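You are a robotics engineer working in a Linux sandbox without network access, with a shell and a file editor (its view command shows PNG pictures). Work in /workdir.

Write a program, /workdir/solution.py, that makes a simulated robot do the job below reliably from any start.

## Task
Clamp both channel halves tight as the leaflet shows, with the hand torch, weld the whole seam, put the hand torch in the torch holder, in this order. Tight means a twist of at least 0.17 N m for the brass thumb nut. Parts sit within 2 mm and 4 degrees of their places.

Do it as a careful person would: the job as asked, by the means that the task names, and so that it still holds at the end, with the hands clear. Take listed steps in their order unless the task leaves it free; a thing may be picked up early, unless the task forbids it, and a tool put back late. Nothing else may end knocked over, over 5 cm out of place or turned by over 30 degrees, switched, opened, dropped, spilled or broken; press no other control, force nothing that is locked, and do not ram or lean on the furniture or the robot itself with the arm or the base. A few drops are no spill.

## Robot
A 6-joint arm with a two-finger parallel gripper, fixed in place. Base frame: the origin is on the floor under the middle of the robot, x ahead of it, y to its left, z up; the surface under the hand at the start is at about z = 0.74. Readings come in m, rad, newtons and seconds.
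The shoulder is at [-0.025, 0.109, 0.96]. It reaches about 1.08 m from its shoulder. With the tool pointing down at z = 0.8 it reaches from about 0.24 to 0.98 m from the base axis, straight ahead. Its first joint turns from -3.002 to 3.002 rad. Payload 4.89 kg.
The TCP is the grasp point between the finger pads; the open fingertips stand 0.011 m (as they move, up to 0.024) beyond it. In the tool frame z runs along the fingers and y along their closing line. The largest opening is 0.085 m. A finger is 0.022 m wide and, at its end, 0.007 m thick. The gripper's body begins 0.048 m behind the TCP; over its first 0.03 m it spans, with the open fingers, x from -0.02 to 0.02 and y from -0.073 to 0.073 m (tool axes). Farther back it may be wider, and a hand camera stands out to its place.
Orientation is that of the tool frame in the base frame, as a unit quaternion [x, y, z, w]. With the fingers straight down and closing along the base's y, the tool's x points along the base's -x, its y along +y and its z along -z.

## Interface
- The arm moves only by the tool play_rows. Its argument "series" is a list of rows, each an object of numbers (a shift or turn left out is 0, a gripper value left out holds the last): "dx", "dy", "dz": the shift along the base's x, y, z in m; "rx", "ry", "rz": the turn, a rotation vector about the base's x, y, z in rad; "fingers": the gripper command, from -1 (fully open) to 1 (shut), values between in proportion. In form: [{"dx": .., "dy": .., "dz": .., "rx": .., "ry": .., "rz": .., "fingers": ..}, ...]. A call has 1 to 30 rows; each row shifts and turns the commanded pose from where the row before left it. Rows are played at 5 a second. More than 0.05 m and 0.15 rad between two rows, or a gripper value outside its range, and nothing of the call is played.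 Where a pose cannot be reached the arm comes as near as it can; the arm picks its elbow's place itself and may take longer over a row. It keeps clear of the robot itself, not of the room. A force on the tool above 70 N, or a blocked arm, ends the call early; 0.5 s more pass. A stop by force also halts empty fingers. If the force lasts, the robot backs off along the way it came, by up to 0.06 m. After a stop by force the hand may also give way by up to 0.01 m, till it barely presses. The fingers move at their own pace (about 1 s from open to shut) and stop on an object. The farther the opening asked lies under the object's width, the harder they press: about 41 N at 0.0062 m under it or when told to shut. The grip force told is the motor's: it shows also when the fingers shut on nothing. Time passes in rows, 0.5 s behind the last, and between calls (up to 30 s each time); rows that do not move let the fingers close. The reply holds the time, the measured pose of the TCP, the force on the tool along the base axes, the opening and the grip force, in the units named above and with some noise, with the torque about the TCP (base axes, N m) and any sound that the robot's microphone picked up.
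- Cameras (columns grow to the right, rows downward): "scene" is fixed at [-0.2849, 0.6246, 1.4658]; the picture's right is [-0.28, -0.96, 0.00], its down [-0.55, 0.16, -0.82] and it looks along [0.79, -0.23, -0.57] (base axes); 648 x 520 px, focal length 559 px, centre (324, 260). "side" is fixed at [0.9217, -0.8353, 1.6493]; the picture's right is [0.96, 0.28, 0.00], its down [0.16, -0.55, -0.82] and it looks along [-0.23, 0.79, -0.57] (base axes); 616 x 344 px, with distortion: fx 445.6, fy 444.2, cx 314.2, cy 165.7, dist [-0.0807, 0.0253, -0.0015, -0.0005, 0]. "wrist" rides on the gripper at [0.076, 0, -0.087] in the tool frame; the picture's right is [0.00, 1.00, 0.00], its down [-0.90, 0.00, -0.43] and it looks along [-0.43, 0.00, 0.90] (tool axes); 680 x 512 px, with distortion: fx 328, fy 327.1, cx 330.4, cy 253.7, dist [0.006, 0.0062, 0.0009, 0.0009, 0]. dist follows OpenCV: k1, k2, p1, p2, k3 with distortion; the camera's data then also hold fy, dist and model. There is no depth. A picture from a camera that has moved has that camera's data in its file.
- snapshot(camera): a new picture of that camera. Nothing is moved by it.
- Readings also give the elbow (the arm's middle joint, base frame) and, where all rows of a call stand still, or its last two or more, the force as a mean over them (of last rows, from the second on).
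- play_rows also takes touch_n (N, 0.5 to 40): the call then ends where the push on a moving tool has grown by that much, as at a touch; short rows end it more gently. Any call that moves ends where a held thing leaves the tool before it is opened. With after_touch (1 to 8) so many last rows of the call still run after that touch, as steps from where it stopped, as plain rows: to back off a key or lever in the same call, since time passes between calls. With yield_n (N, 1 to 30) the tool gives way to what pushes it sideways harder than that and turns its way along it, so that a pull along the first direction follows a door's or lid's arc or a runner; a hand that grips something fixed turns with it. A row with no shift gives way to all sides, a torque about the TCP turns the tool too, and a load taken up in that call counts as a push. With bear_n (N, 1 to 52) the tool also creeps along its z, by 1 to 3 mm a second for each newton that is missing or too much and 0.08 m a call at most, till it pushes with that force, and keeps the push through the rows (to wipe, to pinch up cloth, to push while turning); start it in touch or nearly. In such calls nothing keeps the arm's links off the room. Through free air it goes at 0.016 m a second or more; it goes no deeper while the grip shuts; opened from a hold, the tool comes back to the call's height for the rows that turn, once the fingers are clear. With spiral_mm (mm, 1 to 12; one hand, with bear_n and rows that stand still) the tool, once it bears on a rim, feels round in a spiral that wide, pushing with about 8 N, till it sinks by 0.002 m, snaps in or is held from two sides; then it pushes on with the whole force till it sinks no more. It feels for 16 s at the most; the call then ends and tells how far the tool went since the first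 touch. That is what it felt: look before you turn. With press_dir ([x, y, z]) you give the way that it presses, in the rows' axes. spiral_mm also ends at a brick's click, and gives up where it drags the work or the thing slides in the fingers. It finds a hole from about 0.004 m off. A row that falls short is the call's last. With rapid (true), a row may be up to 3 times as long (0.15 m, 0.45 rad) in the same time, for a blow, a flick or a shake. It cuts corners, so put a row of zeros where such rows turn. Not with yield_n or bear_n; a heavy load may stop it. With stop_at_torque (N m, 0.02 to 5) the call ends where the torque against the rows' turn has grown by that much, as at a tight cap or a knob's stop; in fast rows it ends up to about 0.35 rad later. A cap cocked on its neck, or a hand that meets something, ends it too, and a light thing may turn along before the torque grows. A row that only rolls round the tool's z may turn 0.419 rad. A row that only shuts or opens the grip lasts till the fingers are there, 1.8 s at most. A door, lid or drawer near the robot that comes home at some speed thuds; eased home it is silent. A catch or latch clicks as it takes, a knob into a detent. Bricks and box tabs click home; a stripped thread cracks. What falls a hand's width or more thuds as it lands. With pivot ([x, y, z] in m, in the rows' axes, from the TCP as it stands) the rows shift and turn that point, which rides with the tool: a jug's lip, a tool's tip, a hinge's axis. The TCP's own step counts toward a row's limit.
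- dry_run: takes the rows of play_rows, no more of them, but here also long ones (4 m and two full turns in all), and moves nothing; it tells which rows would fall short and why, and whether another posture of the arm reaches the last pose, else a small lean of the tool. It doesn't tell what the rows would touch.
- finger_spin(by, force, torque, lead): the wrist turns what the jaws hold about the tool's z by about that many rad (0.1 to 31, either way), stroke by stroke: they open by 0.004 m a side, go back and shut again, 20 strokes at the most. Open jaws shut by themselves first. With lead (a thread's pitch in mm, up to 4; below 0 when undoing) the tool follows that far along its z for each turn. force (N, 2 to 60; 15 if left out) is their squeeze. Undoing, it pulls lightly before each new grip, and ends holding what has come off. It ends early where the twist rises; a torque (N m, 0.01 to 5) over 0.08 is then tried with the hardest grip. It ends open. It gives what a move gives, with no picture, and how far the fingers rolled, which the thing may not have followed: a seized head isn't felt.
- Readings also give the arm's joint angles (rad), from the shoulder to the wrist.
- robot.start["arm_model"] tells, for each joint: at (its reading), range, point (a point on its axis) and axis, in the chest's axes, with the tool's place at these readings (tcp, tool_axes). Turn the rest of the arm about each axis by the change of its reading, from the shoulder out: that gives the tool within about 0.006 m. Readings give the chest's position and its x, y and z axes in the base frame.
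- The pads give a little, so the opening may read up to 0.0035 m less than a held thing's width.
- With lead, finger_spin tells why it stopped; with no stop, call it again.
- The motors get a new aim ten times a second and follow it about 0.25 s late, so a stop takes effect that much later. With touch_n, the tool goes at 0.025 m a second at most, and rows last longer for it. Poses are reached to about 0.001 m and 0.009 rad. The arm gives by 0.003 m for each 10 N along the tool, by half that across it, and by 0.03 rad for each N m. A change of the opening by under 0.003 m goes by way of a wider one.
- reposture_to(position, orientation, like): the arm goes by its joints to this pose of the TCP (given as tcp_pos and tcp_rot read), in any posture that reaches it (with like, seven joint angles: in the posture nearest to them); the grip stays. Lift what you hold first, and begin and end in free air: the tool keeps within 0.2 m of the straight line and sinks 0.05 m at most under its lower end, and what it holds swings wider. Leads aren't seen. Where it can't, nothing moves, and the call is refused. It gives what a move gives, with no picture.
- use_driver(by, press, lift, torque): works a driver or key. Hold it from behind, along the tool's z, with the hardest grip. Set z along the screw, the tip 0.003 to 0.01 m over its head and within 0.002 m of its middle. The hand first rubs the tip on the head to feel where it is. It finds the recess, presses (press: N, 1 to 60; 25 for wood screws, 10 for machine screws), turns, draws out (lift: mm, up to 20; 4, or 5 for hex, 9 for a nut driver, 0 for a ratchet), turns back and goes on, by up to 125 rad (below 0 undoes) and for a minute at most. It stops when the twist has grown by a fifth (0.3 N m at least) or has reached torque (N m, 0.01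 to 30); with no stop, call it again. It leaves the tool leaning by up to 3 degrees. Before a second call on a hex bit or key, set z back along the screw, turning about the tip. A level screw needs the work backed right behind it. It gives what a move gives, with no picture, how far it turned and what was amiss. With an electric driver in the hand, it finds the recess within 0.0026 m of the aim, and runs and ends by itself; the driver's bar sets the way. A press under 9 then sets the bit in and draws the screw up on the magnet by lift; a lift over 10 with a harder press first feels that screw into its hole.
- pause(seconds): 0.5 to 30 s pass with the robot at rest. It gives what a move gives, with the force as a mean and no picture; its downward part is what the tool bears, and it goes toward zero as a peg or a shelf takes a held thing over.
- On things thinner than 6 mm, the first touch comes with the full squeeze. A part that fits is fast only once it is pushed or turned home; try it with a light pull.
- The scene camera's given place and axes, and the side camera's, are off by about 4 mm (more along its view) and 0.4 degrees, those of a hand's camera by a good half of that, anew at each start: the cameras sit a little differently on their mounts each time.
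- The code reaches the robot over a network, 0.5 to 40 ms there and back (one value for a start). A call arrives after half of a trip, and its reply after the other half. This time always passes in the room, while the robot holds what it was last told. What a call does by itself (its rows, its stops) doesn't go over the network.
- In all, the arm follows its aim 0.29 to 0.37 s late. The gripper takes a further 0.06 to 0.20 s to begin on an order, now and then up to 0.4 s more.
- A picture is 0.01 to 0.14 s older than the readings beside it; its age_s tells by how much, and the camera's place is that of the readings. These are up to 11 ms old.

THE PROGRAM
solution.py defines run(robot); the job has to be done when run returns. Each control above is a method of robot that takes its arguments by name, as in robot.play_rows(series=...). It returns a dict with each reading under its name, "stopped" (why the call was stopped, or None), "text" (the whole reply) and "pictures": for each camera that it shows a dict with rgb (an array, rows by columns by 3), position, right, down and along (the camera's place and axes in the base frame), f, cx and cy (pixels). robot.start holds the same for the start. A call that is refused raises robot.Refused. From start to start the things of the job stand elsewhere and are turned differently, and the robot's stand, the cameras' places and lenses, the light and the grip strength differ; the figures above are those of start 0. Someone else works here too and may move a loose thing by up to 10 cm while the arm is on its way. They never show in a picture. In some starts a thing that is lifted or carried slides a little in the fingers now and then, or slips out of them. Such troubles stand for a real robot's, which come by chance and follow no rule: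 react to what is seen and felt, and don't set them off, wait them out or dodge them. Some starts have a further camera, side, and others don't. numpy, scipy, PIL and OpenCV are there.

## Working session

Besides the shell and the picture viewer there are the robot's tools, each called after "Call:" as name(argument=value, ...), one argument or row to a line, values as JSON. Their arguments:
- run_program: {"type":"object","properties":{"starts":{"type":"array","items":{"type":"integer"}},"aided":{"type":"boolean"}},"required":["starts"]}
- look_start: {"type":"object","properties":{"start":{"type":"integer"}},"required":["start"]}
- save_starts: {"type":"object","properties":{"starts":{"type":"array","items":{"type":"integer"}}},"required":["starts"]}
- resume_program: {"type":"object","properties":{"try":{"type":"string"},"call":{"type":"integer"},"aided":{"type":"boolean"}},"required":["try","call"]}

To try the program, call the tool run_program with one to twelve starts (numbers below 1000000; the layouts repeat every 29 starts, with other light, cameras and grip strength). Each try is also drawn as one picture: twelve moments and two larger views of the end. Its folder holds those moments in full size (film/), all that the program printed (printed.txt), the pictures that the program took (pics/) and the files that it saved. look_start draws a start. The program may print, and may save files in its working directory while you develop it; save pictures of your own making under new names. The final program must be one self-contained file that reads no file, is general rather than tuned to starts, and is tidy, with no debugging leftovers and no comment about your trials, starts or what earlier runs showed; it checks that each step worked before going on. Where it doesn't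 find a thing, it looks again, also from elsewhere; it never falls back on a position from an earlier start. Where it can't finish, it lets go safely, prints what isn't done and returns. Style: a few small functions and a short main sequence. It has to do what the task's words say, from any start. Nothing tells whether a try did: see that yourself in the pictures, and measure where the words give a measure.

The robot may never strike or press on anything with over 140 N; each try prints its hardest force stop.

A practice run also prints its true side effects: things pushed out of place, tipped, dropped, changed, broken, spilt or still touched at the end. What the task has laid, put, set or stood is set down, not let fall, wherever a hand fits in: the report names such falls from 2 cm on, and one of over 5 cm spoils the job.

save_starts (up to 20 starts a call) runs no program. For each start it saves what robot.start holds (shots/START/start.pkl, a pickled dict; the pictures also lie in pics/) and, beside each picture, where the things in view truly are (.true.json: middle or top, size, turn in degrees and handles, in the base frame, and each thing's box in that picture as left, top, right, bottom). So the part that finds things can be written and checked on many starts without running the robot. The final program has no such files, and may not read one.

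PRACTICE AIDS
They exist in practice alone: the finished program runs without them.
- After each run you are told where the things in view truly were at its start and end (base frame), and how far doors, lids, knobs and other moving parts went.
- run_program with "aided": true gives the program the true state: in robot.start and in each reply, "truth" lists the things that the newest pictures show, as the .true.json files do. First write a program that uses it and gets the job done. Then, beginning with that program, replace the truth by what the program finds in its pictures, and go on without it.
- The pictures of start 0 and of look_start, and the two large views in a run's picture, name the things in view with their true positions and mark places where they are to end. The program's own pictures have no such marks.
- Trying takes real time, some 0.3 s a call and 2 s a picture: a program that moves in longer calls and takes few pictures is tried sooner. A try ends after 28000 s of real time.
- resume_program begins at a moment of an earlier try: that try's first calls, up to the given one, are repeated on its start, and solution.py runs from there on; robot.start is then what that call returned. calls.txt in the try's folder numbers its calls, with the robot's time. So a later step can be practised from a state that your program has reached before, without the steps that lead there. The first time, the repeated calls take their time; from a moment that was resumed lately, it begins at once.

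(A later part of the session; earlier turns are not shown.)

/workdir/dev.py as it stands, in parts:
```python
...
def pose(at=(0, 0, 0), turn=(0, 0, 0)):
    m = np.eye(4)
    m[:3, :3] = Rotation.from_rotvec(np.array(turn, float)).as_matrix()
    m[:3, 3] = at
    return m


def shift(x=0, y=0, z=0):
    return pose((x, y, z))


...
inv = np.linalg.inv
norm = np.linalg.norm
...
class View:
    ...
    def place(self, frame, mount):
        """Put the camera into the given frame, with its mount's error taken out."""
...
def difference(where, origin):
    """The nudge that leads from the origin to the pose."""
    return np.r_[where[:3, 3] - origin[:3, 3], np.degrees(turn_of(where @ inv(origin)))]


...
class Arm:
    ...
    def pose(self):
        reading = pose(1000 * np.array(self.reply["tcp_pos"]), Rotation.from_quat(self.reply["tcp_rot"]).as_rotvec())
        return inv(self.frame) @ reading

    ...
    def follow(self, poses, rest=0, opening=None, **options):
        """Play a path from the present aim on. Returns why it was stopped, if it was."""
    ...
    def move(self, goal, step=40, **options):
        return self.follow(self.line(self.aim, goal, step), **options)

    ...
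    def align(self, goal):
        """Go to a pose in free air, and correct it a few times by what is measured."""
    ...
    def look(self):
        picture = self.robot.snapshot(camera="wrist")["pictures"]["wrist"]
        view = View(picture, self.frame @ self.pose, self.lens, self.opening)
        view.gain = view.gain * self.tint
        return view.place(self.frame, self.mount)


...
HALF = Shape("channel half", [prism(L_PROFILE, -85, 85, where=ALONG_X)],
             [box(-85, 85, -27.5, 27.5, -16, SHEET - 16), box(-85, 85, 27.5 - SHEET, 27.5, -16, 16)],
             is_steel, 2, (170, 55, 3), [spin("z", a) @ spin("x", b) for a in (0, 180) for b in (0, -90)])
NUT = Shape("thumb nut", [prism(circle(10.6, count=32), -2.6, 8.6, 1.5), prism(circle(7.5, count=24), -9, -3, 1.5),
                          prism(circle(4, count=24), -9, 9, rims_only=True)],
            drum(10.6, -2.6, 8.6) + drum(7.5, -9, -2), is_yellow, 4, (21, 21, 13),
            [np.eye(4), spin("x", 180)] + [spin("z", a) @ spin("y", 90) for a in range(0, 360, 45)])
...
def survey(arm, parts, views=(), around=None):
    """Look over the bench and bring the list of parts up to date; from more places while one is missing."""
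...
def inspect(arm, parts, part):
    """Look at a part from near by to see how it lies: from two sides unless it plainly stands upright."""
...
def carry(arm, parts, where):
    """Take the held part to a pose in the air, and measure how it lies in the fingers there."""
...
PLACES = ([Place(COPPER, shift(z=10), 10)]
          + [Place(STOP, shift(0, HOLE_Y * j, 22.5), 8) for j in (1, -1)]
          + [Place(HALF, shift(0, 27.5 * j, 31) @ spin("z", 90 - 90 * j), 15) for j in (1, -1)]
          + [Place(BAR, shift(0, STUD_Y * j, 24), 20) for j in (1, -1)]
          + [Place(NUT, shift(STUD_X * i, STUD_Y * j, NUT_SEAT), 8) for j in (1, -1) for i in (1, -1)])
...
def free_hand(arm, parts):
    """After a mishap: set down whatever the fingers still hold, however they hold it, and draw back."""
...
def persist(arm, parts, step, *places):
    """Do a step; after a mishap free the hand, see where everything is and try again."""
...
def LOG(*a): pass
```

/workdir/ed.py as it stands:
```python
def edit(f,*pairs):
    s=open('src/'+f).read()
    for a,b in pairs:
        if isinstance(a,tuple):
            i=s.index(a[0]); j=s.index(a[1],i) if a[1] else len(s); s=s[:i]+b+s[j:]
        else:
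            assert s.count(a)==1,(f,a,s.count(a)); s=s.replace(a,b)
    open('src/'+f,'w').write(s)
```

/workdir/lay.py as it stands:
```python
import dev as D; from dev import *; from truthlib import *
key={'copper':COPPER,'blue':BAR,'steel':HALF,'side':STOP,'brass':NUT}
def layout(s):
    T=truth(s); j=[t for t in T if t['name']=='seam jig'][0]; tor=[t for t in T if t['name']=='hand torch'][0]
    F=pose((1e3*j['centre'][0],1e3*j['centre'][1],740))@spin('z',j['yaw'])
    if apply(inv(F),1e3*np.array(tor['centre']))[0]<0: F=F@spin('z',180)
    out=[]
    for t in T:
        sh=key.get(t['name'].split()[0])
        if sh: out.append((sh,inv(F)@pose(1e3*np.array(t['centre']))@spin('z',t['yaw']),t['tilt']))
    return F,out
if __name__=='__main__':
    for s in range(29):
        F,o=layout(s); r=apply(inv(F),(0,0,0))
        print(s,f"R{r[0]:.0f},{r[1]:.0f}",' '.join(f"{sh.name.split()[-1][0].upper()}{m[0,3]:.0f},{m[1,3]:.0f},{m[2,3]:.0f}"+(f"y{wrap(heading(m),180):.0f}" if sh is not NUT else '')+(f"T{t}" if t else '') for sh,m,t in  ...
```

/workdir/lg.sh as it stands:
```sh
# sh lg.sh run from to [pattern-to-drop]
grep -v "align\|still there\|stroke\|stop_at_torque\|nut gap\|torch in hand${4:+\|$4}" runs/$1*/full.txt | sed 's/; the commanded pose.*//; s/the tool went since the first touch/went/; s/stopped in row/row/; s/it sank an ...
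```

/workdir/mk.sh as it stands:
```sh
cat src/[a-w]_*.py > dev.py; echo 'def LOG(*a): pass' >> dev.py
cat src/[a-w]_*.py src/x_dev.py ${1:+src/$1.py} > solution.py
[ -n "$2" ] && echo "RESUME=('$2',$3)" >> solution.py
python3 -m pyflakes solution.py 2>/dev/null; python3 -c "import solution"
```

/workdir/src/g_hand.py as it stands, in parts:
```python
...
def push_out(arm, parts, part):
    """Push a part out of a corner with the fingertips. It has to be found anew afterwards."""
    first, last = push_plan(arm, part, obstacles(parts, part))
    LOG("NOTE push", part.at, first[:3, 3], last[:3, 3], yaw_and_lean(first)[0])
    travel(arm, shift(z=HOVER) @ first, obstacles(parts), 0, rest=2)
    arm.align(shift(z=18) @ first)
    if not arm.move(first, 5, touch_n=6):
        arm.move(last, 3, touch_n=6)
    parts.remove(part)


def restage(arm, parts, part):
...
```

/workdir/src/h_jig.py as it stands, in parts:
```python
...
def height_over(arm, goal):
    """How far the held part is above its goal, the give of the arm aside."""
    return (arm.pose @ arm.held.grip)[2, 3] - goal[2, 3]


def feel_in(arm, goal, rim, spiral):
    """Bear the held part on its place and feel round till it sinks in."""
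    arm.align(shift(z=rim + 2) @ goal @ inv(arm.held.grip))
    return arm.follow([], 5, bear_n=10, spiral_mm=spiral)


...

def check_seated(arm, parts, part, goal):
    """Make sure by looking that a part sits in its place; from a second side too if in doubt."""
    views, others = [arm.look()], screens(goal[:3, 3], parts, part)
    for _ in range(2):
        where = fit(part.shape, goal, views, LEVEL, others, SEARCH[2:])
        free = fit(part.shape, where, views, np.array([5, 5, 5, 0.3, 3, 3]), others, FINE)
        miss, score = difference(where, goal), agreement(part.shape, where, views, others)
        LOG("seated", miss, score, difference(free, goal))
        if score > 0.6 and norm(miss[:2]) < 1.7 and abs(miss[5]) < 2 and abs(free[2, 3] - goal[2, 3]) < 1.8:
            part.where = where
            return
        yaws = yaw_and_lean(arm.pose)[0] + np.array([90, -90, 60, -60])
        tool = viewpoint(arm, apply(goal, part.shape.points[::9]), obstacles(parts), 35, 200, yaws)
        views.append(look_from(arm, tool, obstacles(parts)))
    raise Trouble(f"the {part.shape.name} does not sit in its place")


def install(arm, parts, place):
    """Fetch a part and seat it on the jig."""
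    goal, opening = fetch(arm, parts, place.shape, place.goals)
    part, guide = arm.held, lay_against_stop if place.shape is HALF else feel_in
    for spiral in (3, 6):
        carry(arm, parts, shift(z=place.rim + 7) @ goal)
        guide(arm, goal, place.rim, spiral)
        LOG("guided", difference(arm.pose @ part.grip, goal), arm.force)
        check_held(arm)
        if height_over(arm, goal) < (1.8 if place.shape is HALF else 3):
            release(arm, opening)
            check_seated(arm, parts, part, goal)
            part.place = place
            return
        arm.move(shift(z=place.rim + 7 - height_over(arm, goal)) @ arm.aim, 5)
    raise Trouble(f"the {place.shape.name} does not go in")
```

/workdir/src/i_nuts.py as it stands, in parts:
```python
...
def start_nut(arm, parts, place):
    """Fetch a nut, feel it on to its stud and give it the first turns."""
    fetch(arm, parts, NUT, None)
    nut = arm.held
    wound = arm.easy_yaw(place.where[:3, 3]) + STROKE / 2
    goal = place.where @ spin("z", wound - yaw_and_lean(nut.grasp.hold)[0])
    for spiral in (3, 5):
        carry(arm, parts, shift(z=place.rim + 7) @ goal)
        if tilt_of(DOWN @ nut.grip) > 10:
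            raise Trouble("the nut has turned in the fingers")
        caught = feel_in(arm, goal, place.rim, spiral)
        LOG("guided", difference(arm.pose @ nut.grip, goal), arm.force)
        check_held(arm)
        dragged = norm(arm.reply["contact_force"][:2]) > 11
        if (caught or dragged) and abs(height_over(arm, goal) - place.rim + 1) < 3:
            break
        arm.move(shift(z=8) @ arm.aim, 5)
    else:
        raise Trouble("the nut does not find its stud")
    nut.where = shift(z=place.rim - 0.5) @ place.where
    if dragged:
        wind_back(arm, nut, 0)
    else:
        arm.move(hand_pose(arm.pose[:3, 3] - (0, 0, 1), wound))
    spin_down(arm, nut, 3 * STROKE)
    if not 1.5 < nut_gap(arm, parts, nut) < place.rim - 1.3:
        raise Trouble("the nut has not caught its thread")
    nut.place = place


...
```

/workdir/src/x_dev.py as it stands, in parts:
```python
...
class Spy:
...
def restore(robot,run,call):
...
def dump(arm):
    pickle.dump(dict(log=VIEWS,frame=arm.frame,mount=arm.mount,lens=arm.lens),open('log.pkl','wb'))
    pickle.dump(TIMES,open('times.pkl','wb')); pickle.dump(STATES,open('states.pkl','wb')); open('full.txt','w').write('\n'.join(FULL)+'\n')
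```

```bash
cd /workdir && cat > /tmp/e.py <<'EOF'
from ed import edit
edit('g_hand.py',
('''        arm.move(last, 3, touch_n=6)
    parts.remove(part)
''','''        arm.move(last, 3, touch_n=6)
    arm.move(shift(z=30) @ arm.aim, 10)
    parts.remove(part)
'''))
EOF
PYTHONPATH=. python3 /tmp/e.py && cat > src/y_tmp.py <<'EOF'
def run(robot):
    robot=Spy(robot); arm,parts=restore(robot,'027_start54',222); arm.told_aim=arm.frame@arm.pose; CALLS[0]=261
    try:
        parts[:]=[p for p in parts if norm(p.at-(50,105,11))>15]
        survey(arm,parts,around=np.array([47,-67,25.]))
        nut=min((p for p in parts if p.shape is NUT),key=lambda p:norm(p.at-(47,-67,25)))
        inspect(arm,parts,nut); push_out(arm,parts,nut); arm.look()
        free_hand(arm,parts); survey(arm,parts,around=arm.pose[:3,3])
        persist(arm,parts,screw_on,PLACES[8])
    finally: dump(arm)
EOF
sh mk.sh y_tmp
```

```text
(no output)
```

Call:
resume_program(
  try="027_start54",
  call=261,
  aided=true,
)

```text
start 54: the program ran to its end; ended at 875 s after 101 calls; force stops 0; side effects: none; picture: runs/028_start54/film.png
truly, at the start (base frame, m): copper backing bar middle [0.672, 0.459, 0.757], turned -45.0 degrees; side stop middle [0.709, 0.086, 0.751], turned 47.0 degrees; steel channel half middle [0.271, 0.374, 0.756], turned 38.0 degrees; blue hold-down bar middle [0.424, 0.607, 0.758], turned -45.0 degrees; side stop middle [0.639, 0.05, 0.751], turned -9.0 degrees; steel channel half middle [0.359, 0.539, 0.756], turned -53.0 degrees; blue hold-down bar middle [0.46, 0.644, 0.758], turned -45.0 degrees; brass thumb nut middle [0.405, 0.333, 0.749], turned -25.0 degrees; brass thumb nut middle [0.686, 0.403, 0.751], turned -46.0 degrees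; brass thumb nut middle [0.513, 0.266, 0.749], turned 12.0 degrees; brass thumb nut middle [0.641, 0.192, 0.751], turned 45.0 degrees; hand torch middle [0.821, 0.121, 0.829], turned -45.0 degrees; seam jig middle [0.576, 0.364, 0.759], turned -45.0 degrees; torch holder top [0.806, 0.106, 0.747], turned -45.0 degrees
truly, at the end (base frame, m): copper backing bar middle [0.576, 0.363, 0.75], turned -45.0 degrees; side stop middle [0.62, 0.408, 0.759], turned -45.0 degrees; steel channel half middle [0.557, 0.345, 0.771], turned 136.0 degrees; blue hold-down bar middle [0.594, 0.381, 0.764], turned 135.0 degrees; side stop middle [0.532, 0.32, 0.759], turned -44.0 degrees; steel channel half middle [0.596, 0.383, 0.771], turned -44.0 degrees; blue hold-down bar middle [0.559, 0.347, 0.764], turned 135.0 degrees; brass thumb nut middle [0.405, 0.333, 0.749], turned -25.0 degrees; brass thumb nut middle [0.519, 0.455, 0.779], turned -6.0 degrees; brass thumb nut middle [0.668, 0.307, 0.78], turned -22.0 degrees; brass thumb nut middle [0.641, 0.192, 0.751], turned 45.0 degrees; hand torch middle [0.821, 0.121, 0.829], turned -45.0 degrees; seam jig middle [0.576, 0.364, 0.759], turned -45.0 degrees; torch holder top [0.806, 0.106, 0.747], turned -45.0 degrees; jig leaflet middle [0.496, 0.794, 0.873], turned -45.0 degrees; hand torch cable middle [0.886, 0.368, 0.773]
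```

```bash
cd /workdir && sh lg.sh 028_start54 | head -60; sh lg.sh 027_start52 85 112
```

```text
[267] discover thumb nut 0 0.69 [ 48.5 -68.15 28.36] 39.60 83.31
[267] discover thumb nut 14 0.70 [ 48.1 -67.43 25.24] -173.53 90.00
[267] discover thumb nut 28 0.70 [ 48.11 -67.42 25.24] -173.54 90.00
[267] discover thumb nut 42 0.68 [ 48.5 -68.23 28.58] 80.28 82.04
[269] inspect thumb nut [ 47.67 -67.22 26.74] 91.88 0.69
[271] inspect thumb nut [ 47.58 -67.25 26.8 ] 91.95 0.70
[271] NOTE push [ 47.58 -67.25 26.8 ] [ 24.64 -72.28 55.66] [ 49.64 -72.28 55.66] 0.00
[285] discover thumb nut 0 0.68 [ 70.86 -66.49 26.26] -102.47 90.84
[285] discover thumb nut 14 0.67 [ 70.72 -66.53 26.4 ] 109.38 91.86
[285] discover thumb nut 28 0.73 [ 71.18 -66.37 25.24] -178.17 90.00
[287] inspect thumb nut [ 70.77 -66.26 26.45] 91.88 0.69
[289] inspect thumb nut [ 70.88 -66.33 26.33] 92.34 0.70
[289] restage thumb nut [ 70.88 -66.33 26.33] 92.34 lean [3.41 2.44 0. ] 24 18 34 to [ 120. -210. 10.24] 90.00
[293] at grasp [-0.13 -0.84 0.51 0.07 0.13 -0.14] [-0.28 -0.28 0.4 ]
[294] gripped 18.20 [ 0.01 -0.08 0.4 ]
[295] lifted 18.20 [-0.57 -0.42 -0.3 ] 23.80
[297] in hand [ 2.11 -0.12 0. -0. -0. 1.07] 0.54
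[298] > {'touch_n': 4} t 718.70 F [-0.1, 0.3, 0.9] M [-0.04, 0.02, 0.02] w 0.02 | row 9: touch
[298] set down [-0.39 0.96 1.46 -0.27 -0.21 0.67] [-0.28 0.14 0.9 ]
[303] inspect thumb nut [ 119.58 -208.81 12.48] 87.13 0.67
[305] inspect thumb nut [ 119.52 -208.83 12.7 ] 89.86 0.61
[305] restage thumb nut [ 119.52 -208.83 12.7 ] 89.86 lean [-3.3 44.9 0. ] 9 22 38 to [ 120. -210. 9.] 0.00
[310] at grasp [-0.01 0.3 -0.11 -0.14 0.23 -0.01] [-0.99 0.43 0.3 ]
[311] gripped 21.20 [ 0.04 -0.11 0.14]
[312] lifted 21.20 [ 0.42 0.42 -0.2 ] 24.10
[314] in hand [-0.21 0.02 -0.13 0. 0.19 -0. ] 0.66
[315] > {'touch_n': 4} t 759.30 F [-0.5, 0.0, 0.6] M [0.01, 0.01, 0.03] w 0.02 | row 8: touch
[315] set down [-0.23 0.39 1.38 -0.22 0.19 0.27] [-0.35 -0.35 0.6 ]
[320] inspect thumb nut [ 120.05 -209.96 10.37] 1.35 0.73
[322] inspect thumb nut [ 120.2 -209.94 10.26] 1.75 0.67
[326] at grasp [ 0.04 -0.71 -0.63 -0.04 0.01 0.03] [-1.13 -0.28 0.2 ]
[327] gripped 21.10 [-0.14 0.14 0.42]
[328] lifted 21.10 [-0.14 -0.28 -0.4 ] 23.50
[330] in hand [-0.67 0.23 0.54 0. 0.31 0. ] 0.69
[335] > {'bear_n': 10, 'spiral_mm': 3} t 811.30 F [0.1, 0.3, -0.8] M [-0.01, 0.04, 0.01] w 0.02 | went: [-0.0008, -0.0004, -0.0028] / row 5: sank
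[335] guided [-0.13 -0.39 5.8 0.41 1.08 -0.77] [ 0.45 -0.37 7.07]
[85] in hand [-1.04 0.13 0.23 0. -0.5 -0.06] 0.85
[92] > {'touch_n': 6} t 185.60 F [-1.0, -0.5, -4.0] M [0.01, 0.02, -0.02] w 0.00 | row 6: touch
[92] laid [ 0.61 0.79 2.81 -0.09 -0.29 0.23]
[93] > {'bear_n': 8, 'spiral_mm': 3} t 198.00 F [-0.6, 1.3, 0.3] M [0.24, 0.17, -0.02] w 0.00 | went: [-0.002, -0.0015, -0.0024] / row 5: sank
[93] guided [ 0.7 -1.53 -0.21 -0.46 0.92 3.21] [-0.8 -1.89 4.53]
[96] seated [ 1.37 -2.07 0. -0. -0. 2.97] 0.96 [ 1.26 -2. 0.62 -0.13 0.03 2.95]
[98] seated [ 1.22 -2. -0. -0. -0. 2.93] 0.78 [ 1.08 -2.11 -0.24 -0.11 -0.31 3.02]
[100] TROUBLE the channel half does not sit in its place
[110] inspect channel half [ 1.1 25.42 31. ] 0.00 0.65
[112] inspect channel half [ 1.21 25.54 31. ] 0.00 0.82
```

```bash
cd /workdir && sh mk.sh && time python3 fake.py 2 6 9 11 12 13 16 17 18 20 23 25 26 27 2>&1 | cut -c1-150 | grep -v "side stop\|hold-down\|channel"
```

```text
2 cpu 22 sim 866 
    thumb nut [-62.  -1.  16.] 15 lean [ 2. -6.  0.] 15 22 38 to [ 160. -270.    9.] 0
    thumb nut [167. -13.  11.] 90 lean [ -2. -15.  -0.] 41 18 34 to [ 280. -240.   11.] 90
    thumb nut [ 280. -240.   11.] 90 lean [-47.  -6.  -0.] 19 22 31 to [ 280. -240.    9.] 0
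    thumb nut [163.  54.  11.] 90 lean [ 0. -0.  0.] 24 18 27 to [ 280. -240.   10.] 90
    thumb nut [ 280. -240.   10.] 90 lean [-36.  -1.  -0.] 9 22 38 to [ 280. -240.    9.] 3
    thumb nut [400. -87.   9.] 0 lean [11. 24.  0.] 0 22 38 to [ 400. -240.    9.] 0
6 cpu 14 sim 751 
    thumb nut [-67. 108.  11.] 90 lean [ 0. -0.  0.] 47 18 34 to [-240. -150.   10.] 90
    thumb nut [-240. -150.   10.] 90 lean [ -2. -45.  -0.] 9 22 38 to [-240. -150.    9.] 0
    thumb nut [301. -96.   9.] 0 lean [ 10. -25.   0.] 0 22 38 to [ 240. -210.    9.] 0
9 cpu 11 sim 776 
    thumb nut [-9. -9. 16.] 90 lean [-7. 35.  0.] 19 22 27 to [ 160. -210.   10.] 90
    thumb nut [ 160. -210.   10.] 90 lean [  6. -26.   0.] 9 22 38 to [ 160. -210.   10.] 12
11 cpu 11 sim 763 
    thumb nut [166. -77.  11.] 90 lean [ -2. -15.  -0.] 41 18 34 to [ 160. -210.   11.] 90
    thumb nut [ 160. -210.   11.] 90 lean [27. -4.  0.] 0 22 38 to [ 160. -210.   10.] 12
    thumb nut [288.  50.   9.] 0 lean [ -0. -27.  -0.] 4 22 31 to [ 160. -210.    9.] 0
12 cpu 9 sim 781 
    thumb nut [299. -91.  11.] 90 lean [  5. -30.   0.] 20 18 34 to [ 240. -210.   10.] 90
    thumb nut [ 240. -210.   10.] 90 lean [36.  6.  0.] 9 22 38 to [ 240. -210.    9.] 3
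    thumb nut [418. -12.   9.] 0 lean [12. 13.  0.] 0 22 38 to [ 320. -240.    9.] 0
13 cpu 15 sim 810 
    thumb nut [299.  -2.  12.] 161 lean [ -1. -26.  -0.] 19 22 27 to [ 240. -210.   12.] 102
    thumb nut [ 240. -210.   11.] 90 lean [-26. -37.  -0.] 9 22 38 to [ 240. -210.    9.] 0
    thumb nut [ 339. -123.    9.] 0 lean [ 25. -10.   0.] 0 22 38 to [ 320. -240.    9.] 0
16 cpu 9 sim 748 
    thumb nut [-6. 12. 16.] 90 lean [ 0. -0.  0.] 41 18 34 to [ 120. -210.   10.] 90
    thumb nut [ 120. -210.   10.] 90 lean [-45.  -5.  -0.] 9 22 38 to [ 120. -210.    9.] 0
17 cpu 8 sim 721 
    thumb nut [162.  37.  11.] 90 lean [-0. -0. -0.] 24 18 34 to [ -80. -210.   10.] 90
    thumb nut [ -80. -210.   10.] 90 lean [-45.   1.   0.] 9 22 38 to [ -80. -210.    9.] 0
18 cpu 7 sim 741 
    thumb nut [ 297. -100.   11.] 90 lean [45. -5.  0.] 15 22 27 to [ 240. -210.    9.] 0
20 cpu 14 sim 762 
    thumb nut [ 9. 11. 14.] 0 lean [ 0. -0.  0.] 15 22 38 to [-120. -210.    9.] 0
    thumb nut [ 282. -133.    9.] 180 lean [ 34. -30.   0.] 19 22 38 to [ 240. -210.   11.] 96
    thumb nut [ 240. -210.   11.] 90 lean [45.  3.  0.] 9 22 38 to [ 240. -210.    9.] 0
23 cpu 10 sim 764 
    thumb nut [291.   6.   9.] 0 lean [  0. -18.   0.] 0 22 38 to [ 200. -210.    9.] 0
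    thumb nut [ 298. -112.   12.] 162 lean [  4. -37.   0.] 19 22 31 to [ 240. -210.   11.] 90
    thumb nut [ 240. -210.   11.] 90 lean [ 11. -44.   0.] 9 22 38 to [ 240. -210.    9.] 0
25 cpu 13 sim 803 
    thumb nut [ 50. 105.  11.] 90 lean [15. -0.  0.] 41 18 34 to [ 120. -210.   11.] 90
    thumb nut [ 120. -210.   11.] 90 lean [ 1. 45.  0.] 9 22 38 to [ 120. -210.    9.] 0
    thumb nut [168. -76.  11.] 90 lean [ 0. -0.  0.] 27 18 34 to [ 160. -210.   10.] 90
    thumb nut [ 160. -210.   10.] 90 lean [-45.  -0.  -0.] 9 22 38 to [ 160. -210.    9.] 0
26 cpu 8 sim 748 
    thumb nut [ 227. -116.   11.] 90 lean [-0. -0. -0.] 20 18 34 to [ 160. -210.   10.] 90
    thumb nut [ 160. -210.   10.] 90 lean [-0. 45.  0.] 9 22 38 to [ 160. -210.    9.] 0
27 cpu 9 sim 759 
    thumb nut [297.  -3.  11.] 90 lean [  2. -30.   0.] 20 18 34 to [ 240. -210.   10.] 90
    thumb nut [ 240. -210.   10.] 90 lean [-45.  -2.  -0.] 9 22 38 to [ 240. -210.    9.] 0
    thumb nut [390.  35.   9.] 0 lean [ 2. 27.  0.] 0 22 38 to [ 440. -210.    9.] 0
real	1m22.750s
user	2m39.868s
sys	0m0.120s
```

Call:
run_program(
  starts=[64,83,69,59],
  aided=true,
)

```text
start 64: the program ran to its end; ended at 1259 s after 552 calls; force stops 0; side effects: none; picture: runs/029_start64/film.png
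truly, at the start (base frame, m): copper backing bar middle [0.637, 0.495, 0.757], turned -45.0 degrees; side stop middle [0.512, 0.244, 0.751], turned 167.0 degrees; steel channel half middle [0.282, 0.346, 0.756], turned 94.0 degrees; blue hold-down bar middle [0.38, 0.636, 0.758], turned -44.0 degrees; side stop middle [0.856, 0.061, 0.751], turned -95.0 degrees; steel channel half middle [0.296, 0.561, 0.756], turned -19.0 degrees; blue hold-down bar middle [0.425, 0.679, 0.758], turned -45.0 degrees; brass thumb nut middle [0.57, 0.523, 0.751], turned 132.0 degrees; brass thumb nut middle [0.69, 0.325, 0.749], turned -133.0 degrees; brass thumb nut middle [0.686, 0.118, 0.749], turned -128.0 degrees; brass thumb nut middle [0.564, 0.136, 0.749], turned 45.0 degrees; hand torch middle [0.786, 0.156, 0.829], turned -45.0 degrees; seam jig middle [0.541, 0.399, 0.759], turned -45.0 degrees; torch holder top [0.771, 0.141, 0.747], turned -45.0 degrees
truly, at the end (base frame, m): copper backing bar middle [0.541, 0.399, 0.75], turned -45.0 degrees; side stop middle [0.585, 0.443, 0.758], turned 135.0 degrees; steel channel half middle [0.561, 0.419, 0.771], turned -45.0 degrees; blue hold-down bar middle [0.558, 0.416, 0.764], turned 135.0 degrees; side stop middle [0.497, 0.355, 0.759], turned 135.0 degrees; steel channel half middle [0.521, 0.379, 0.771], turned 135.0 degrees; blue hold-down bar middle [0.523, 0.382, 0.764], turned 135.0 degrees; brass thumb nut middle [0.632, 0.342, 0.779], turned -98.0 degrees; brass thumb nut middle [0.45, 0.457, 0.779], turned -171.0 degrees; brass thumb nut middle [0.598, 0.308, 0.779], turned 56.0 degrees; brass thumb nut middle [0.484, 0.491, 0.779], turned 137.0 degrees; hand torch middle [0.785, 0.156, 0.829], turned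 -45.0 degrees; seam jig middle [0.541, 0.399, 0.759], turned -45.0 degrees; torch holder top [0.771, 0.141, 0.747], turned -45.0 degrees; hand torch cable middle [0.852, 0.379, 0.773]
[67] TROUBLE stopped in row 11: the held thing left the tool; the commanded pose is now the measured one
[192] TROUBLE stopped in row 9: the held thing left the tool; the commanded pose is now the measured one
[209] TROUBLE stopped in row 7: the held thing left the tool; the commanded pose is now the measured one
[247] TROUBLE the thumb nut is not in the fingers

start 83: the program ran to its end; ended at 1135 s after 524 calls; force stops 0; side effects: none; picture: runs/029_start83/film.png
truly, at the start (base frame, m): copper backing bar middle [0.672, 0.459, 0.757], turned -45.0 degrees; side stop middle [0.709, 0.086, 0.751], turned 47.0 degrees; steel channel half middle [0.271, 0.374, 0.756], turned 38.0 degrees; blue hold-down bar middle [0.424, 0.607, 0.758], turned -45.0 degrees; side stop middle [0.639, 0.05, 0.751], turned -9.0 degrees; steel channel half middle [0.359, 0.539, 0.756], turned -53.0 degrees; blue hold-down bar middle [0.46, 0.644, 0.758], turned -45.0 degrees; brass thumb nut middle [0.405, 0.333, 0.749], turned -25.0 degrees; brass thumb nut middle [0.686, 0.403, 0.751], turned -46.0 degrees; brass thumb nut middle [0.513, 0.266, 0.749], turned 12.0 degrees; brass thumb nut middle [0.641, 0.192, 0.751], turned 45.0 degrees; hand torch middle [0.821, 0.121, 0.829], turned -45.0 degrees; seam jig middle [0.576, 0.364, 0.759], turned -45.0 degrees; torch holder top [0.806, 0.106, 0.747], turned -45.0 degrees
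truly, at the end (base frame, m): copper backing bar middle [0.577, 0.364, 0.75], turned -45.0 degrees; side stop middle [0.62, 0.408, 0.758], turned -45.0 degrees; steel channel half middle [0.557, 0.344, 0.771], turned 135.0 degrees; blue hold-down bar middle [0.593, 0.38, 0.764], turned 135.0 degrees; side stop middle [0.532, 0.32, 0.758], turned -45.0 degrees; steel channel half middle [0.596, 0.384, 0.771], turned -45.0 degrees; blue hold-down bar middle [0.559, 0.346, 0.764], turned 135.0 degrees; brass thumb nut middle [0.519, 0.455, 0.779], turned 79.0 degrees; brass thumb nut middle [0.485, 0.421, 0.779], turned 142.0 degrees; brass thumb nut middle [0.668, 0.307, 0.779], turned 112.0 degrees; brass thumb nut middle [0.634, 0.273, 0.779], turned 163.0 degrees; hand torch middle [0.821, 0.119, 0.829], turned -45.0 degrees; seam jig middle [0.576, 0.364, 0.759], turned -45.0 degrees; torch holder top [0.806, 0.106, 0.747], turned -45.0 degrees; hand torch cable middle [0.887, 0.346, 0.773]
[211] TROUBLE stopped in row 9: the held thing left the tool; the commanded pose is now the measured one
[408] TROUBLE the thumb nut is not where it was
[510] TROUBLE the torch does not go into its holder

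start 69: the program ran to its end; ended at 1074 s after 472 calls; force stops 0; side effects: none; picture: runs/029_start69/film.png
truly, at the start (base frame, m): copper backing bar middle [0.707, 0.566, 0.757], turned -45.0 degrees; side stop middle [0.636, 0.194, 0.751], turned -120.0 degrees; steel channel half middle [0.291, 0.544, 0.756], turned -148.0 degrees; blue hold-down bar middle [0.401, 0.68, 0.746], turned -46.0 degrees; side stop middle [0.852, 0.392, 0.755], turned -45.0 degrees; steel channel half middle [0.405, 0.394, 0.756], turned -145.0 degrees; blue hold-down bar middle [0.496, 0.75, 0.758], turned -45.0 degrees; brass thumb nut middle [0.851, 0.302, 0.749], turned -61.0 degrees; brass thumb nut middle [0.723, 0.298, 0.761], turned 19.0 degrees; brass thumb nut middle [0.719, 0.159, 0.749], turned -125.0 degrees; brass thumb nut middle [0.675, 0.298, 0.751], turned -144.0 degrees; hand torch middle [0.856, 0.227, 0.829], turned -45.0 degrees; seam jig middle [0.612, 0.47, 0.759], turned -45.0 degrees; torch holder top [0.842, 0.212, 0.747], turned -45.0 degrees
truly, at the end (base frame, m): copper backing bar middle [0.612, 0.47, 0.75], turned -45.0 degrees; side stop middle [0.567, 0.426, 0.759], turned 135.0 degrees; steel channel half middle [0.592, 0.45, 0.771], turned 135.0 degrees; blue hold-down bar middle [0.628, 0.486, 0.764], turned 135.0 degrees; side stop middle [0.656, 0.514, 0.758], turned -45.0 degrees; steel channel half middle [0.631, 0.49, 0.771], turned -45.0 degrees; blue hold-down bar middle [0.595, 0.452, 0.764], turned 135.0 degrees; brass thumb nut middle [0.669, 0.379, 0.779], turned 64.0 degrees; brass thumb nut middle [0.554, 0.561, 0.779], turned 114.0 degrees; brass thumb nut middle [0.521, 0.527, 0.779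], turned 39.0 degrees; brass thumb nut middle [0.703, 0.413, 0.779], turned -58.0 degrees; hand torch middle [0.858, 0.227, 0.829], turned -45.0 degrees; seam jig middle [0.612, 0.47, 0.759], turned -45.0 degrees; torch holder top [0.842, 0.212, 0.747], turned -45.0 degrees; hand torch cable middle [0.923, 0.45, 0.773]

start 59: the program ran to its end; ended at 1635 s after 761 calls; force stops 0; side effects: none; picture: runs/029_start59/film.png
truly, at the start (base frame, m): copper backing bar middle [0.707, 0.424, 0.757], turned -45.0 degrees; side stop middle [0.982, 0.026, 0.751], turned -121.0 degrees; steel channel half middle [0.458, 0.131, 0.756], turned -54.0 degrees; blue hold-down bar middle [0.459, 0.572, 0.758], turned -45.0 degrees; side stop middle [0.852, 0.251, 0.755], turned -45.0 degrees; steel channel half middle [0.401, 0.527, 0.756], turned -50.0 degrees; blue hold-down bar middle [0.254, 0.276, 0.746], turned 3.0 degrees; brass thumb nut middle [0.55, 0.39, 0.756], turned -66.0 degrees; brass thumb nut middle [0.59, 0.167, 0.749], turned -147.0 degrees; brass thumb nut middle [0.629, 0.111, 0.749], turned 88.0 degrees; brass thumb nut middle [0.7, 0.018, 0.749], turned -64.0 degrees; hand torch middle [0.856, 0.086, 0.829], turned -45.0 degrees; seam jig middle [0.612, 0.329, 0.759], turned -45.0 degrees; torch holder top [0.841, 0.071, 0.747], turned -45.0 degrees
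truly, at the end (base frame, m): copper backing bar middle [0.611, 0.328, 0.75], turned -45.0 degrees; side stop middle [0.567, 0.285, 0.758], turned 135.0 degrees; steel channel half middle [0.631, 0.349, 0.771], turned -45.0 degrees; blue hold-down bar middle [0.628, 0.346, 0.764], turned 135.0 degrees; side stop middle [0.656, 0.373, 0.758], turned -45.0 degrees; steel channel half middle [0.592, 0.309, 0.771], turned 135.0 degrees; blue hold-down bar middle [0.594, 0.311, 0.764], turned -45.0 degrees; brass thumb nut middle [0.52, 0.386, 0.779], turned 56.0 degrees; brass thumb nut middle [0.703, 0.272, 0.779], turned 61.0 degrees; brass thumb nut middle [0.554, 0.42, 0.779], turned 175.0 degrees; brass thumb nut middle [0.669, 0.238, 0.779], turned 52.0 degrees; hand torch middle [0.856, 0.084, 0.829], turned -45.0 degrees; seam jig middle [0.612, 0.329, 0.759], turned -45.0 degrees; torch holder top [0.841, 0.071, 0.747], turned -45.0 degrees; hand torch cable middle [0.922, 0.309, 0.773]
[161] TROUBLE stopped in row 9: the held thing left the tool; the commanded pose is now the measured one
[211] TROUBLE the channel half does not sit in its place
[323] TROUBLE stopped in row 8: the held thing left the tool; the commanded pose is now the measured one
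[380] TROUBLE stopped in row 16: the held thing left the tool; the commanded pose is now the measured one
[412] TROUBLE the nut does not find its stud
[458] TROUBLE the thumb nut is not in the fingers
[540] TROUBLE stopped in row 14: the held thing left the tool; the commanded pose is now the measured one
[654] TROUBLE stopped in row 7: the held thing left the tool; the commanded pose is now the measured one
```

```bash
cd /workdir; sh lg.sh 029_start83 385 412; echo ....; sh lg.sh 029_start83 485 530;  grep "torch in hand" runs/029_start83/full.txt; echo; sh lg.sh 029_start64 225 250
```

```text
[406] == checkpoint screw on a thumb nut cpu 187.67 wall 1302.24 sim 884.90
[408] inspect thumb nut [ 117.04 -189.86 9. ] 0.00 0.59
[408] TROUBLE the thumb nut is not where it was
....
[486] at grasp [ 0.84 -1.14 0.31 0.23 0.33 0.04] [-0.5 -0.49 0.4 ]
[487] gripped 36.20 [-0.33 0.18 1.14]
[488] offsets [-4.17 -3.04 2.28 -3.21 -0.83]
[495] > {'touch_n': 2} t 1089.30 F [0.2, -1.8, -2.9] M [-0.01, -0.1, -0.19] w 0.04 | row 9: touch
[495] touch [83.42 0.32 16.79] [ 1.42 -1.14 -2.9 ]
[496] > {'bear_n': 5, 'press_dir': [0, 0, -1]} t 1095.90 F [0.0, -2.3, 3.0] M [-0.3, -0.13, -0.07] w 0.04 | 
[496] pass [-85.3 -1.43 16.76] [ 1.62 -1.62 3.01]
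[499] bare []
[499] == checkpoint put the torch in its holder cpu 219.89 wall 1589.72 sim 1099.20
[510] > {'touch_n': 5} t 1116.00 F [-0.5, 0.8, -4.3] M [-0.06, 0.15, 0.09] w 0.04 | row 6: touch
[510] torch down [-0.68 1.01 5.9 0.39 0.19 -0.23] [-0.91 0.21 -4.3 ]
[510] TROUBLE the torch does not go into its holder
[520] > {'touch_n': 5} t 1130.40 F [-0.5, 1.0, -3.3] M [-0.13, 0.21, -0.01] w 0.04 | row 9: touch
[520] torch down [ 0.06 0.26 -0.22 -0.04 -0.01 -0.32] [-1.06 0.35 -3.3 ]
[523] torch home [ 1.45 -1.2 0. 0. 0. 0.1 ] 0.95
[490] torch in hand [-0.57 -0.08 -0.55 -0.51  0.08  0.  ]
[493] torch in hand [ 0.33 -1.1  -0.3  -0.76 -0.14  0.  ]
[499] torch in hand [ 0.05  0.2  -0.28 -0.13 -0.07 -0.  ]
[501] torch in hand [ 0.34  1.42 -0.19  0.42 -0.14 -0.  ]
[504] torch in hand [-2.02 -8.29  1.73 -3.85  0.94  0.01]
[506] torch in hand [-0.34 -0.53 -0.13 -0.45  0.17  0.  ]
[512] torch in hand [-0.   -0.04  0.03 -0.15 -0.02 -0.  ]
[515] torch in hand [-0.09 -0.22 -0.06 -0.17  0.03 -0.  ]

[226] at grasp [-0.6 0.64 0.15 -0.01 0.17 -0.15] [ 0.43 -0.85 -0.6 ]
[227] gripped 17.90 [-0.2 0.1 -0.08]
[228] lifted 17.90 [ 0.14 -0.14 -0.9 ] 37.10
[230] in hand [-0.25 -0.11 1.02 0. 4.1 -0.06] 0.57
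[231] > {'touch_n': 4} t 509.70 F [-0.3, 0.0, 0.2] M [-0.03, -0.02, 0.03] w 0.02 | row 9: touch
[231] set down [0.23 0.24 1.58 0.19 1.16 0.34] [-0.21 -0.21 0.2 ]
[236] inspect thumb nut [ 318.54 -240.09 10.24] 90.00 0.62
[238] inspect thumb nut [ 317.86 -239.53 11.8 ] 90.33 0.62
[238] restage thumb nut [ 317.86 -239.53 11.8 ] 90.33 lean [36. -4.91 0. ] 9 22 38 to [ 320. -240. 9.37] 3.00
[244] at grasp [-0.08 0.83 0.07 -0.08 0.15 0.09] [-0.21 0.92 -0.1 ]
[245] gripped 22.00 [0.25 0.08 0.39]
[246] lifted 22.00 [ 0.78 1.06 -0.5 ] 36.50
[247] TROUBLE the thumb nut is not in the fingers
```

```bash
cd /workdir && sh lg.sh 029_start59 185 213; echo ...; sh lg.sh 029_start59 385 460 "discover"
```

```text
[185] discover channel half 0 0.69 [ 4.95 -208.5 16. ] -9.28 0.00
[185] discover channel half 0 0.37 [-484.98 134.11 27.5 ] -171.71 90.00
[185] discover channel half 14 0.69 [ 4.95 -208.52 16. ] -9.26 0.00
[185] discover channel half 14 0.39 [-473.32 136.45 27.5 ] 8.98 90.00
[185] discover channel half 28 0.69 [ 4.97 -208.51 16. ] -9.27 0.00
[185] discover channel half 28 0.17 [-464.02 105.79 16. ] -11.37 0.00
[185] discover channel half 42 0.69 [ 4.96 -208.49 16. ] -9.29 0.00
[185] discover channel half 42 0.18 [-450.14 107.85 27.5 ] -172.11 90.00
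[187] inspect channel half [ 4.7 -208.42 16. ] 0.00 0.81
[192] at grasp [-1.07 -0.94 0.38 0.03 0.19 -0.37] [-0.21 -0.49 0. ]
[193] gripped 2.60 [0.05 0.15 0.43]
[194] lifted 2.60 [-0.06 1.34 -3. ] 39.80
[196] in hand [-0. -0.14 -0. 0. -0. -0.35] 0.84
[203] > {'touch_n': 6} t 410.30 F [-0.5, -0.4, -2.0] M [0.08, 0.08, 0.0] w 0.00 | row 6: touch
[203] laid [-1.84 0.39 2.78 -0.21 0.54 -0.11]
[204] > {'bear_n': 8, 'spiral_mm': 3} t 421.70 F [1.5, -2.4, -1.5] M [0.05, 0.0, -0.04] w 0.00 | went: [-0.0016, -0.0029, -0.0033] / row 5: sank
[204] guided [ 0.02 -2.63 -0.43 -0.24 -2.7 -1.23] [-0.72 -1.92 4.41]
[207] seated [-0.37 -2.76 -0. 0. -0. -1.12] 0.87 [-0.54 -3.33 -3.06 -1.06 -0.73 -0.96]
[209] seated [-0.39 -2.9 0. 0. -0. -1.33] 0.80 [-0.59 -3.17 -0.73 -0.24 -0.58 -1.12]
[211] TROUBLE the channel half does not sit in its place
...
[390] inspect thumb nut [ 64.55 -112.87 9. ] 0.00 0.76
[394] at grasp [ 0.18 -0.03 0.48 0.02 0.09 0.08] [-0.92 0.64 0.5 ]
[395] gripped 21.80 [-0.25 0.15 0.11]
[396] lifted 21.80 [ 1.06 -0.22 -0.8 ] 43.90
[398] in hand [-0.51 -0.27 1.2 0. -0.6 -0. ] 0.58
[403] > {'bear_n': 10, 'spiral_mm': 3} t 844.40 F [0.4, 10.1, 4.5] M [0.07, 0.04, 0.01] w 0.02 | went: [-0.0005, 0.0004, -0.0012]
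[403] guided [ 0.04 0.06 7.41 -0.03 -1.36 1.87] [-0.95 0.22 6.83]
[406] in hand [-1.18 0.01 0. 0. 0. -0. ] 0.68
[411] > {'bear_n': 10, 'spiral_mm': 5} t 870.10 F [5.0, 5.2, 9.5] M [0.28, -0.37, -0.07] w 0.02 | went: [0.0005, 0.0011, -0.0017]
[411] guided [ 0.85 0.18 7.59 -2.85 -0.67 -1.2 ] [0.35 2.74 6.78]
[412] TROUBLE the nut does not find its stud
[413] > {'touch_n': 9} t 872.30 F [3.2, 1.8, -3.1] M [0.26, -0.08, 0.02] w 0.02 | row 3: touch
[414] > {'touch_n': 5} t 873.40 F [-0.2, -0.4, 0.6] M [0.03, -0.02, -0.04] w 0.02 | row 3: touch
[449] == checkpoint screw on a thumb nut cpu 184.98 wall 1303.98 sim 969.30
[451] inspect thumb nut [ 166.16 -141.71 9. ] 0.00 0.83
[456] at grasp [ 0.83 -0.21 -0.69 0.02 0.09 -0.04] [ 0.35 0.49 -0.1 ]
[457] gripped 21.10 [-0.07 -0.07 0.01]
[458] > {} t 988.90 F [0.3, 0.3, -0.2] M [-0.02, 0.0, 0.01] w 0.00 | row 5: the held thing left the tool
[458] lifted 0.00 [ 0. 0.42 -0.2 ] 34.20
[458] TROUBLE the thumb nut is not in the fingers
```

```bash
cd /workdir && grep "^\[\(19[4-9]\|20[0-9]\)\]" runs/029_start59/full.txt | cut -c1-330; grep "^\[\(8[3-9]\|9[0-6]\)\]" runs/027_start52/full.txt | cut -c1-330; grep -h "laid" runs/02[4-9]*/full.txt | cut -c1-70; cat t13.py | head -30
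```

```text
[194] lifted 2.60 [-0.06  1.34 -3.  ] 39.80
[196] in hand [-0.   -0.14 -0.    0.   -0.   -0.35] 0.84
[197] align [ 0.49  0.68 -0.1   0.05 -0.1  -0.11]
[198] align [-0.01 -0.38 -0.1  -0.25  0.03  0.25]
[199] align [-1.07 -0.73 -0.2  -0.25  0.03  0.25]
[200] align [-1.07 -0.59 -0.2  -0.14  0.07 -0.26]
[203]   > play_rows {'touch_n': 6} t 410.30 F [-0.5, -0.4, -2.0] M [0.08, 0.08, 0.0] w 0.00 | stopped in row 6: the force on the tool changed by as much as was asked; the commanded pose now lies on the row's line, as far along as the tool got
[203] laid [-1.84  0.39  2.78 -0.21  0.54 -0.11]
[204]   > play_rows {'bear_n': 8, 'spiral_mm': 3} t 421.70 F [1.5, -2.4, -1.5] M [0.05, 0.0, -0.04] w 0.00 | the tool went since the first touch: [-0.0016, -0.0029, -0.0033] / stopped in row 5: it sank and bears again, or is held from two sides; the commanded pose is now the measured one
[204] guided [ 0.02 -2.63 -0.43 -0.24 -2.7  -1.23] [-0.72 -1.92  4.41]
[207] seated [-0.37 -2.76 -0.    0.   -0.   -1.12] 0.87 [-0.54 -3.33 -3.06 -1.06 -0.73 -0.96]
[209] seated [-0.39 -2.9   0.    0.   -0.   -1.33] 0.80 [-0.59 -3.17 -0.73 -0.24 -0.58 -1.12]
[83] lifted 2.70 [ 0.92 -0.49 -3.4 ] 23.40
[85] in hand [-1.04  0.13  0.23  0.   -0.5  -0.06] 0.85
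[86] align [-0.28  1.15  0.67 -0.35 -0.27 -0.13]
[87] align [ 0.79  0.38 -0.32  0.09  0.16 -0.13]
[88] align [-0.7   0.02 -0.53  0.09  0.16 -0.13]
[89] align [-0.13 -0.26 -0.63 -0.09 -0.29  0.34]
[92]   > play_rows {'touch_n': 6} t 185.60 F [-1.0, -0.5, -4.0] M [0.01, 0.02, -0.02] w 0.00 | stopped in row 6: the force on the tool changed by as much as was asked; the commanded pose now lies on the row's line, as far along as the tool got
[92] laid [ 0.61  0.79  2.81 -0.09 -0.29  0.23]
[93]   > play_rows {'bear_n': 8, 'spiral_mm': 3} t 198.00 F [-0.6, 1.3, 0.3] M [0.24, 0.17, -0.02] w 0.00 | the tool went since the first touch: [-0.002, -0.0015, -0.0024] / stopped in row 5: it sank and bears again, or is held from two sides; the commanded pose is now the measured one
[93] guided [ 0.7  -1.53 -0.21 -0.46  0.92  3.21] [-0.8  -1.89  4.53]
[96] seated [ 1.37 -2.07  0.   -0.   -0.    2.97] 0.96 [ 1.26 -2.    0.62 -0.13  0.03  2.95]
[172] laid [ 0.26  1.08  0.69 -0.65  0.    0.17]
[190] laid [ 0.83  0.45  3.81  0.11 -0.6  -0.02]
[224] laid [-0.1  -0.66  0.31  0.43 -0.24 -0.01]
[340] laid [ 0.48  0.13  0.15 -0.36 -0.02 -0.26]
[361] laid [ 0.24 -0.58  0.37  0.16 -0.03 -0.1 ]
[189] laid [ 0.22  0.71 -0.56 -0.27  0.13 -0.04]
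[208] laid [ 0.32 -0.79  0.27  0.35 -0.07 -0.08]
[213] laid [ 0.53  1.05 -0.01 -0.01  0.    0.11]
[279] laid [ 0.6  -0.83 -0.14  0.22  0.34 -0.03]
[127] laid [-0.32  0.78  0.26 -0.36  0.03 -0.1 ]
[143] laid [ 0.4  -0.66  0.08  0.24  0.05  0.08]
[118] laid [-0.42  0.56 -1.05 -0.15 -0.11 -0.1 ]
[133] laid [-0.25 -0.44 -0.86  0.37  0.1   0.  ]
[92] laid [ 0.61  0.79  2.81 -0.09 -0.29  0.23]
[125] laid [-0.65  0.5   0.03 -0.06 -0.15  0.05]
[143] laid [-0.11 -0.7   0.08 -0.    0.23 -0.03]
[109] laid [ 0.02  0.1  -1.23 -0.1   0.04  0.04]
[129] laid [ 0.01 -0.8  -0.11  0.08  0.11 -0.1 ]
[203] laid [-1.84  0.39  2.78 -0.21  0.54 -0.11]
[239] laid [ 0.35  0.28 -0.19 -0.11 -0.23  0.  ]
[258] laid [ 0.4  -0.56  0.2   0.28 -0.37 -0.04]
[107] laid [ 0.09  0.58 -0.97 -0.03 -0.09 -0.05]
[124] laid [ 0.13 -0.31 -0.2   0.05 -0.   -0.13]
[125] laid [ 0.01  1.03 -0.22 -0.17  0.1  -0.05]
[141] laid [ 0.38 -0.49 -0.55  0.23  0.05 -0.07]
[105] laid [ 0.5   0.77 -1.   -0.22 -0.   -0.02]
[128] laid [ 0.33 -0.19 -0.82  0.12 -0.21 -0.1 ]
from dev import *
from lay import layout
import pickle,glob
np.set_printoptions(precision=3,suppress=True,linewidth=200)
def load(run):
    d=pickle.load(open(glob.glob(f'runs/{run}*')[0]+'/log.pkl','rb')); V={}
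    for i,L in enumerate(d['log']):
        p=dict(L['pic']); p['rgb']=cv2.imdecode(p['png'],1) if 'png' in p else p['rgb']
        v=View(p,L['tool'],d.get('lens',LENS),L['opening']).place(d['frame'],d['mount']); v.truth=L.get('truth'); v.frame=d['frame']; V[L['tag'][0] if isinstance(L.get('tag'),tuple) else i]=v
    vs=list(V.values())
    if 'lens' not in d and len(vs)>5 and int(run[:3]) in (5,6,7,16,19):
        fr,mo=calibrate(vs[:6],d['frame'],np.zeros(6),SEARCH+FINE[-1:]); tint=white_balance(vs[:6])
        for v in vs: v.place(fr,mo); v.frame=fr; v.mount=mo; v.gain=v.gain*tint
    elif 'lens' in d:
        for v in vs: v.mount=d['mount']
        if len(vs)>5 and min(V)<5:
            tint=white_balance(vs[:6])
            for v in vs: v.gain=v.gain*tint
    return V
if __name__=='__main__':
  for run in ('005_start13','005_start2','006_start1','006_start20','006_start23','006_start24','006_start25','006_start9','007_start14','016_start39'):
    try: V=list(load(run).values())[:14]
    except Exception as e: print(run,e); continue
    F,o=layout(int(run.split('start')[1])%29); halves=[m for sh,m,t in o if sh is HALF]
    g=np.array([(x,y,0) for x in range(-75,76,5) for y in range(-20,21,4)],float)
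    res=[]
    for pts in (np.vstack([g*(1.6,.5,1)+(0,j*58,15) for j in(1,-1)]),np.vstack([apply(m,g*(1,.6,1)+(0,0,-13)) for m in halves])):
        c=np.vstack([sample(v.rgb*v.gain,v.project(pts)[None])[0][v.sees(pts)] for v in V]); r,gr,b=chroma(c)
        res+=['b-r',np.percentile(b-r,(5,50,95)),'g',np.percentile(c[:,1],(5,50,95)).round(),'st',round(float(is_steel(c).mean()),2)]
    print(run,*res)
```

```bash
cd /workdir && cat > /tmp/e.py <<'EOF'
from ed import edit
edit('h_jig.py',
(('def feel_in(','def check_seated('),'''def feel_in(arm, goal, rim, search):
    """Bear the held part on its place and feel round till it sinks in."""
    arm.align(shift(z=rim + 2) @ goal @ inv(arm.held.grip))
    return arm.follow([], 5, bear_n=10, spiral_mm=search)


def lay_against_stop(arm, goal, rim, search):
    """Lower a channel half clear of its stop, draw it out against the stop and let it down between its pegs."""
    outward = 2.5 * goal[:3, 1]
    for along in (0, search / 3, -search / 3):
        arm.align(shift(*-outward) @ shift(along, 0, rim + 3) @ goal @ inv(arm.held.grip))
        if not arm.move(shift(z=1.5 - rim) @ arm.aim, 3, touch_n=5):
            arm.move(shift(*1.6 * outward) @ arm.aim, 1, touch_n=3)
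            arm.move(shift(z=-8) @ arm.aim, 1, touch_n=6)
        LOG("laid", difference(arm.pose @ arm.held.grip, goal))
        if height_over(arm, goal) < 1.8:
            return
        arm.move(shift(z=rim) @ arm.aim, 5)


'''),
('''    for spiral in (3, 6):
        carry(arm, parts, shift(z=place.rim + 7) @ goal)
        guide(arm, goal, place.rim, spiral)''','''    for search in (3, 6):
        carry(arm, parts, shift(z=place.rim + 7) @ goal)
        guide(arm, goal, place.rim, search)'''),
('''        if height_over(arm, goal) < (1.8 if place.shape is HALF else 3):''','''        if height_over(arm, goal) < 3:'''))
edit('i_nuts.py',
('for spiral in (3, 5):','for search in (3, 5):'),('place.rim, spiral)','place.rim, search)'),('[:2]) > 11','[:2]) > 6.5'))
EOF
PYTHONPATH=. python3 /tmp/e.py && sh mk.sh; grep -h -B1 "guided" runs/02[4-9]*/full.txt | grep "bear_n': 10" | grep -v "sank\|snap" | cut -c1-260
```

```text
[239]   > play_rows {'bear_n': 10, 'spiral_mm': 3} t 502.40 F [4.4, 9.2, 5.8] M [0.18, -0.05, -0.93] w 0.02 | the tool went since the first touch: [-0.0007, 0.0002, -0.0011]
[288]   > play_rows {'bear_n': 10, 'spiral_mm': 3} t 611.50 F [8.4, 3.5, 0.1] M [0.08, -0.02, 0.95] w 0.02 | the tool went since the first touch: [-0.0011, 0.0002, -0.001]
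[376]   > play_rows {'bear_n': 10, 'spiral_mm': 3} t 793.30 F [4.6, 2.7, 3.6] M [-0.01, 0.01, 0.19] w 0.02 | the tool went since the first touch: [0.0, -0.0006, -0.0007]
[415]   > play_rows {'bear_n': 10, 'spiral_mm': 3} t 902.40 F [-7.4, -9.7, 12.0] M [-0.16, 0.15, 0.07] w 0.02 | the tool went since the first touch: [0.001, -0.0001, -0.002]
[264]   > play_rows {'bear_n': 10, 'spiral_mm': 3} t 575.60 F [14.8, 10.5, 0.8] M [0.04, -0.2, -0.02] w 0.02 | the tool went since the first touch: [-0.0003, -0.0002, -0.0018]
[106]   > play_rows {'bear_n': 10, 'spiral_mm': 3} t 197.20 F [4.9, -5.6, 7.8] M [-0.12, 0.05, -0.22] w 0.01 | the tool went since the first touch: [-0.0003, -0.0001, -0.0002]
[348]   > play_rows {'bear_n': 10, 'spiral_mm': 3} t 721.10 F [-5.8, -1.7, 8.0] M [-0.05, -0.03, 0.01] w 0.02 | the tool went since the first touch: [0.0005, 0.0003, -0.0007]
[78]   > play_rows {'bear_n': 10, 'spiral_mm': 3} t 175.00 F [2.4, 3.9, 10.8] M [-0.08, -0.07, 0.69] w 0.01 | the tool went since the first touch: [0.0001, -0.0001, -0.0001]
[176]   > play_rows {'bear_n': 10, 'spiral_mm': 3} t 359.30 F [-7.5, 6.1, 7.9] M [0.01, -0.01, 0.06] w 0.02 | the tool went since the first touch: [-0.0003, -0.0009, -0.001]
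[276]   > play_rows {'bear_n': 10, 'spiral_mm': 3} t 563.90 F [13.8, 7.3, 2.6] M [0.13, -0.08, -0.45] w 0.02 | the tool went since the first touch: [-0.0017, -0.0005, -0.0001]
[403]   > play_rows {'bear_n': 10, 'spiral_mm': 3} t 844.40 F [0.4, 10.1, 4.5] M [0.07, 0.04, 0.01] w 0.02 | the tool went since the first touch: [-0.0005, 0.0004, -0.0012]
[411]   > play_rows {'bear_n': 10, 'spiral_mm': 5} t 870.10 F [5.0, 5.2, 9.5] M [0.28, -0.37, -0.07] w 0.02 | the tool went since the first touch: [0.0005, 0.0011, -0.0017]
```

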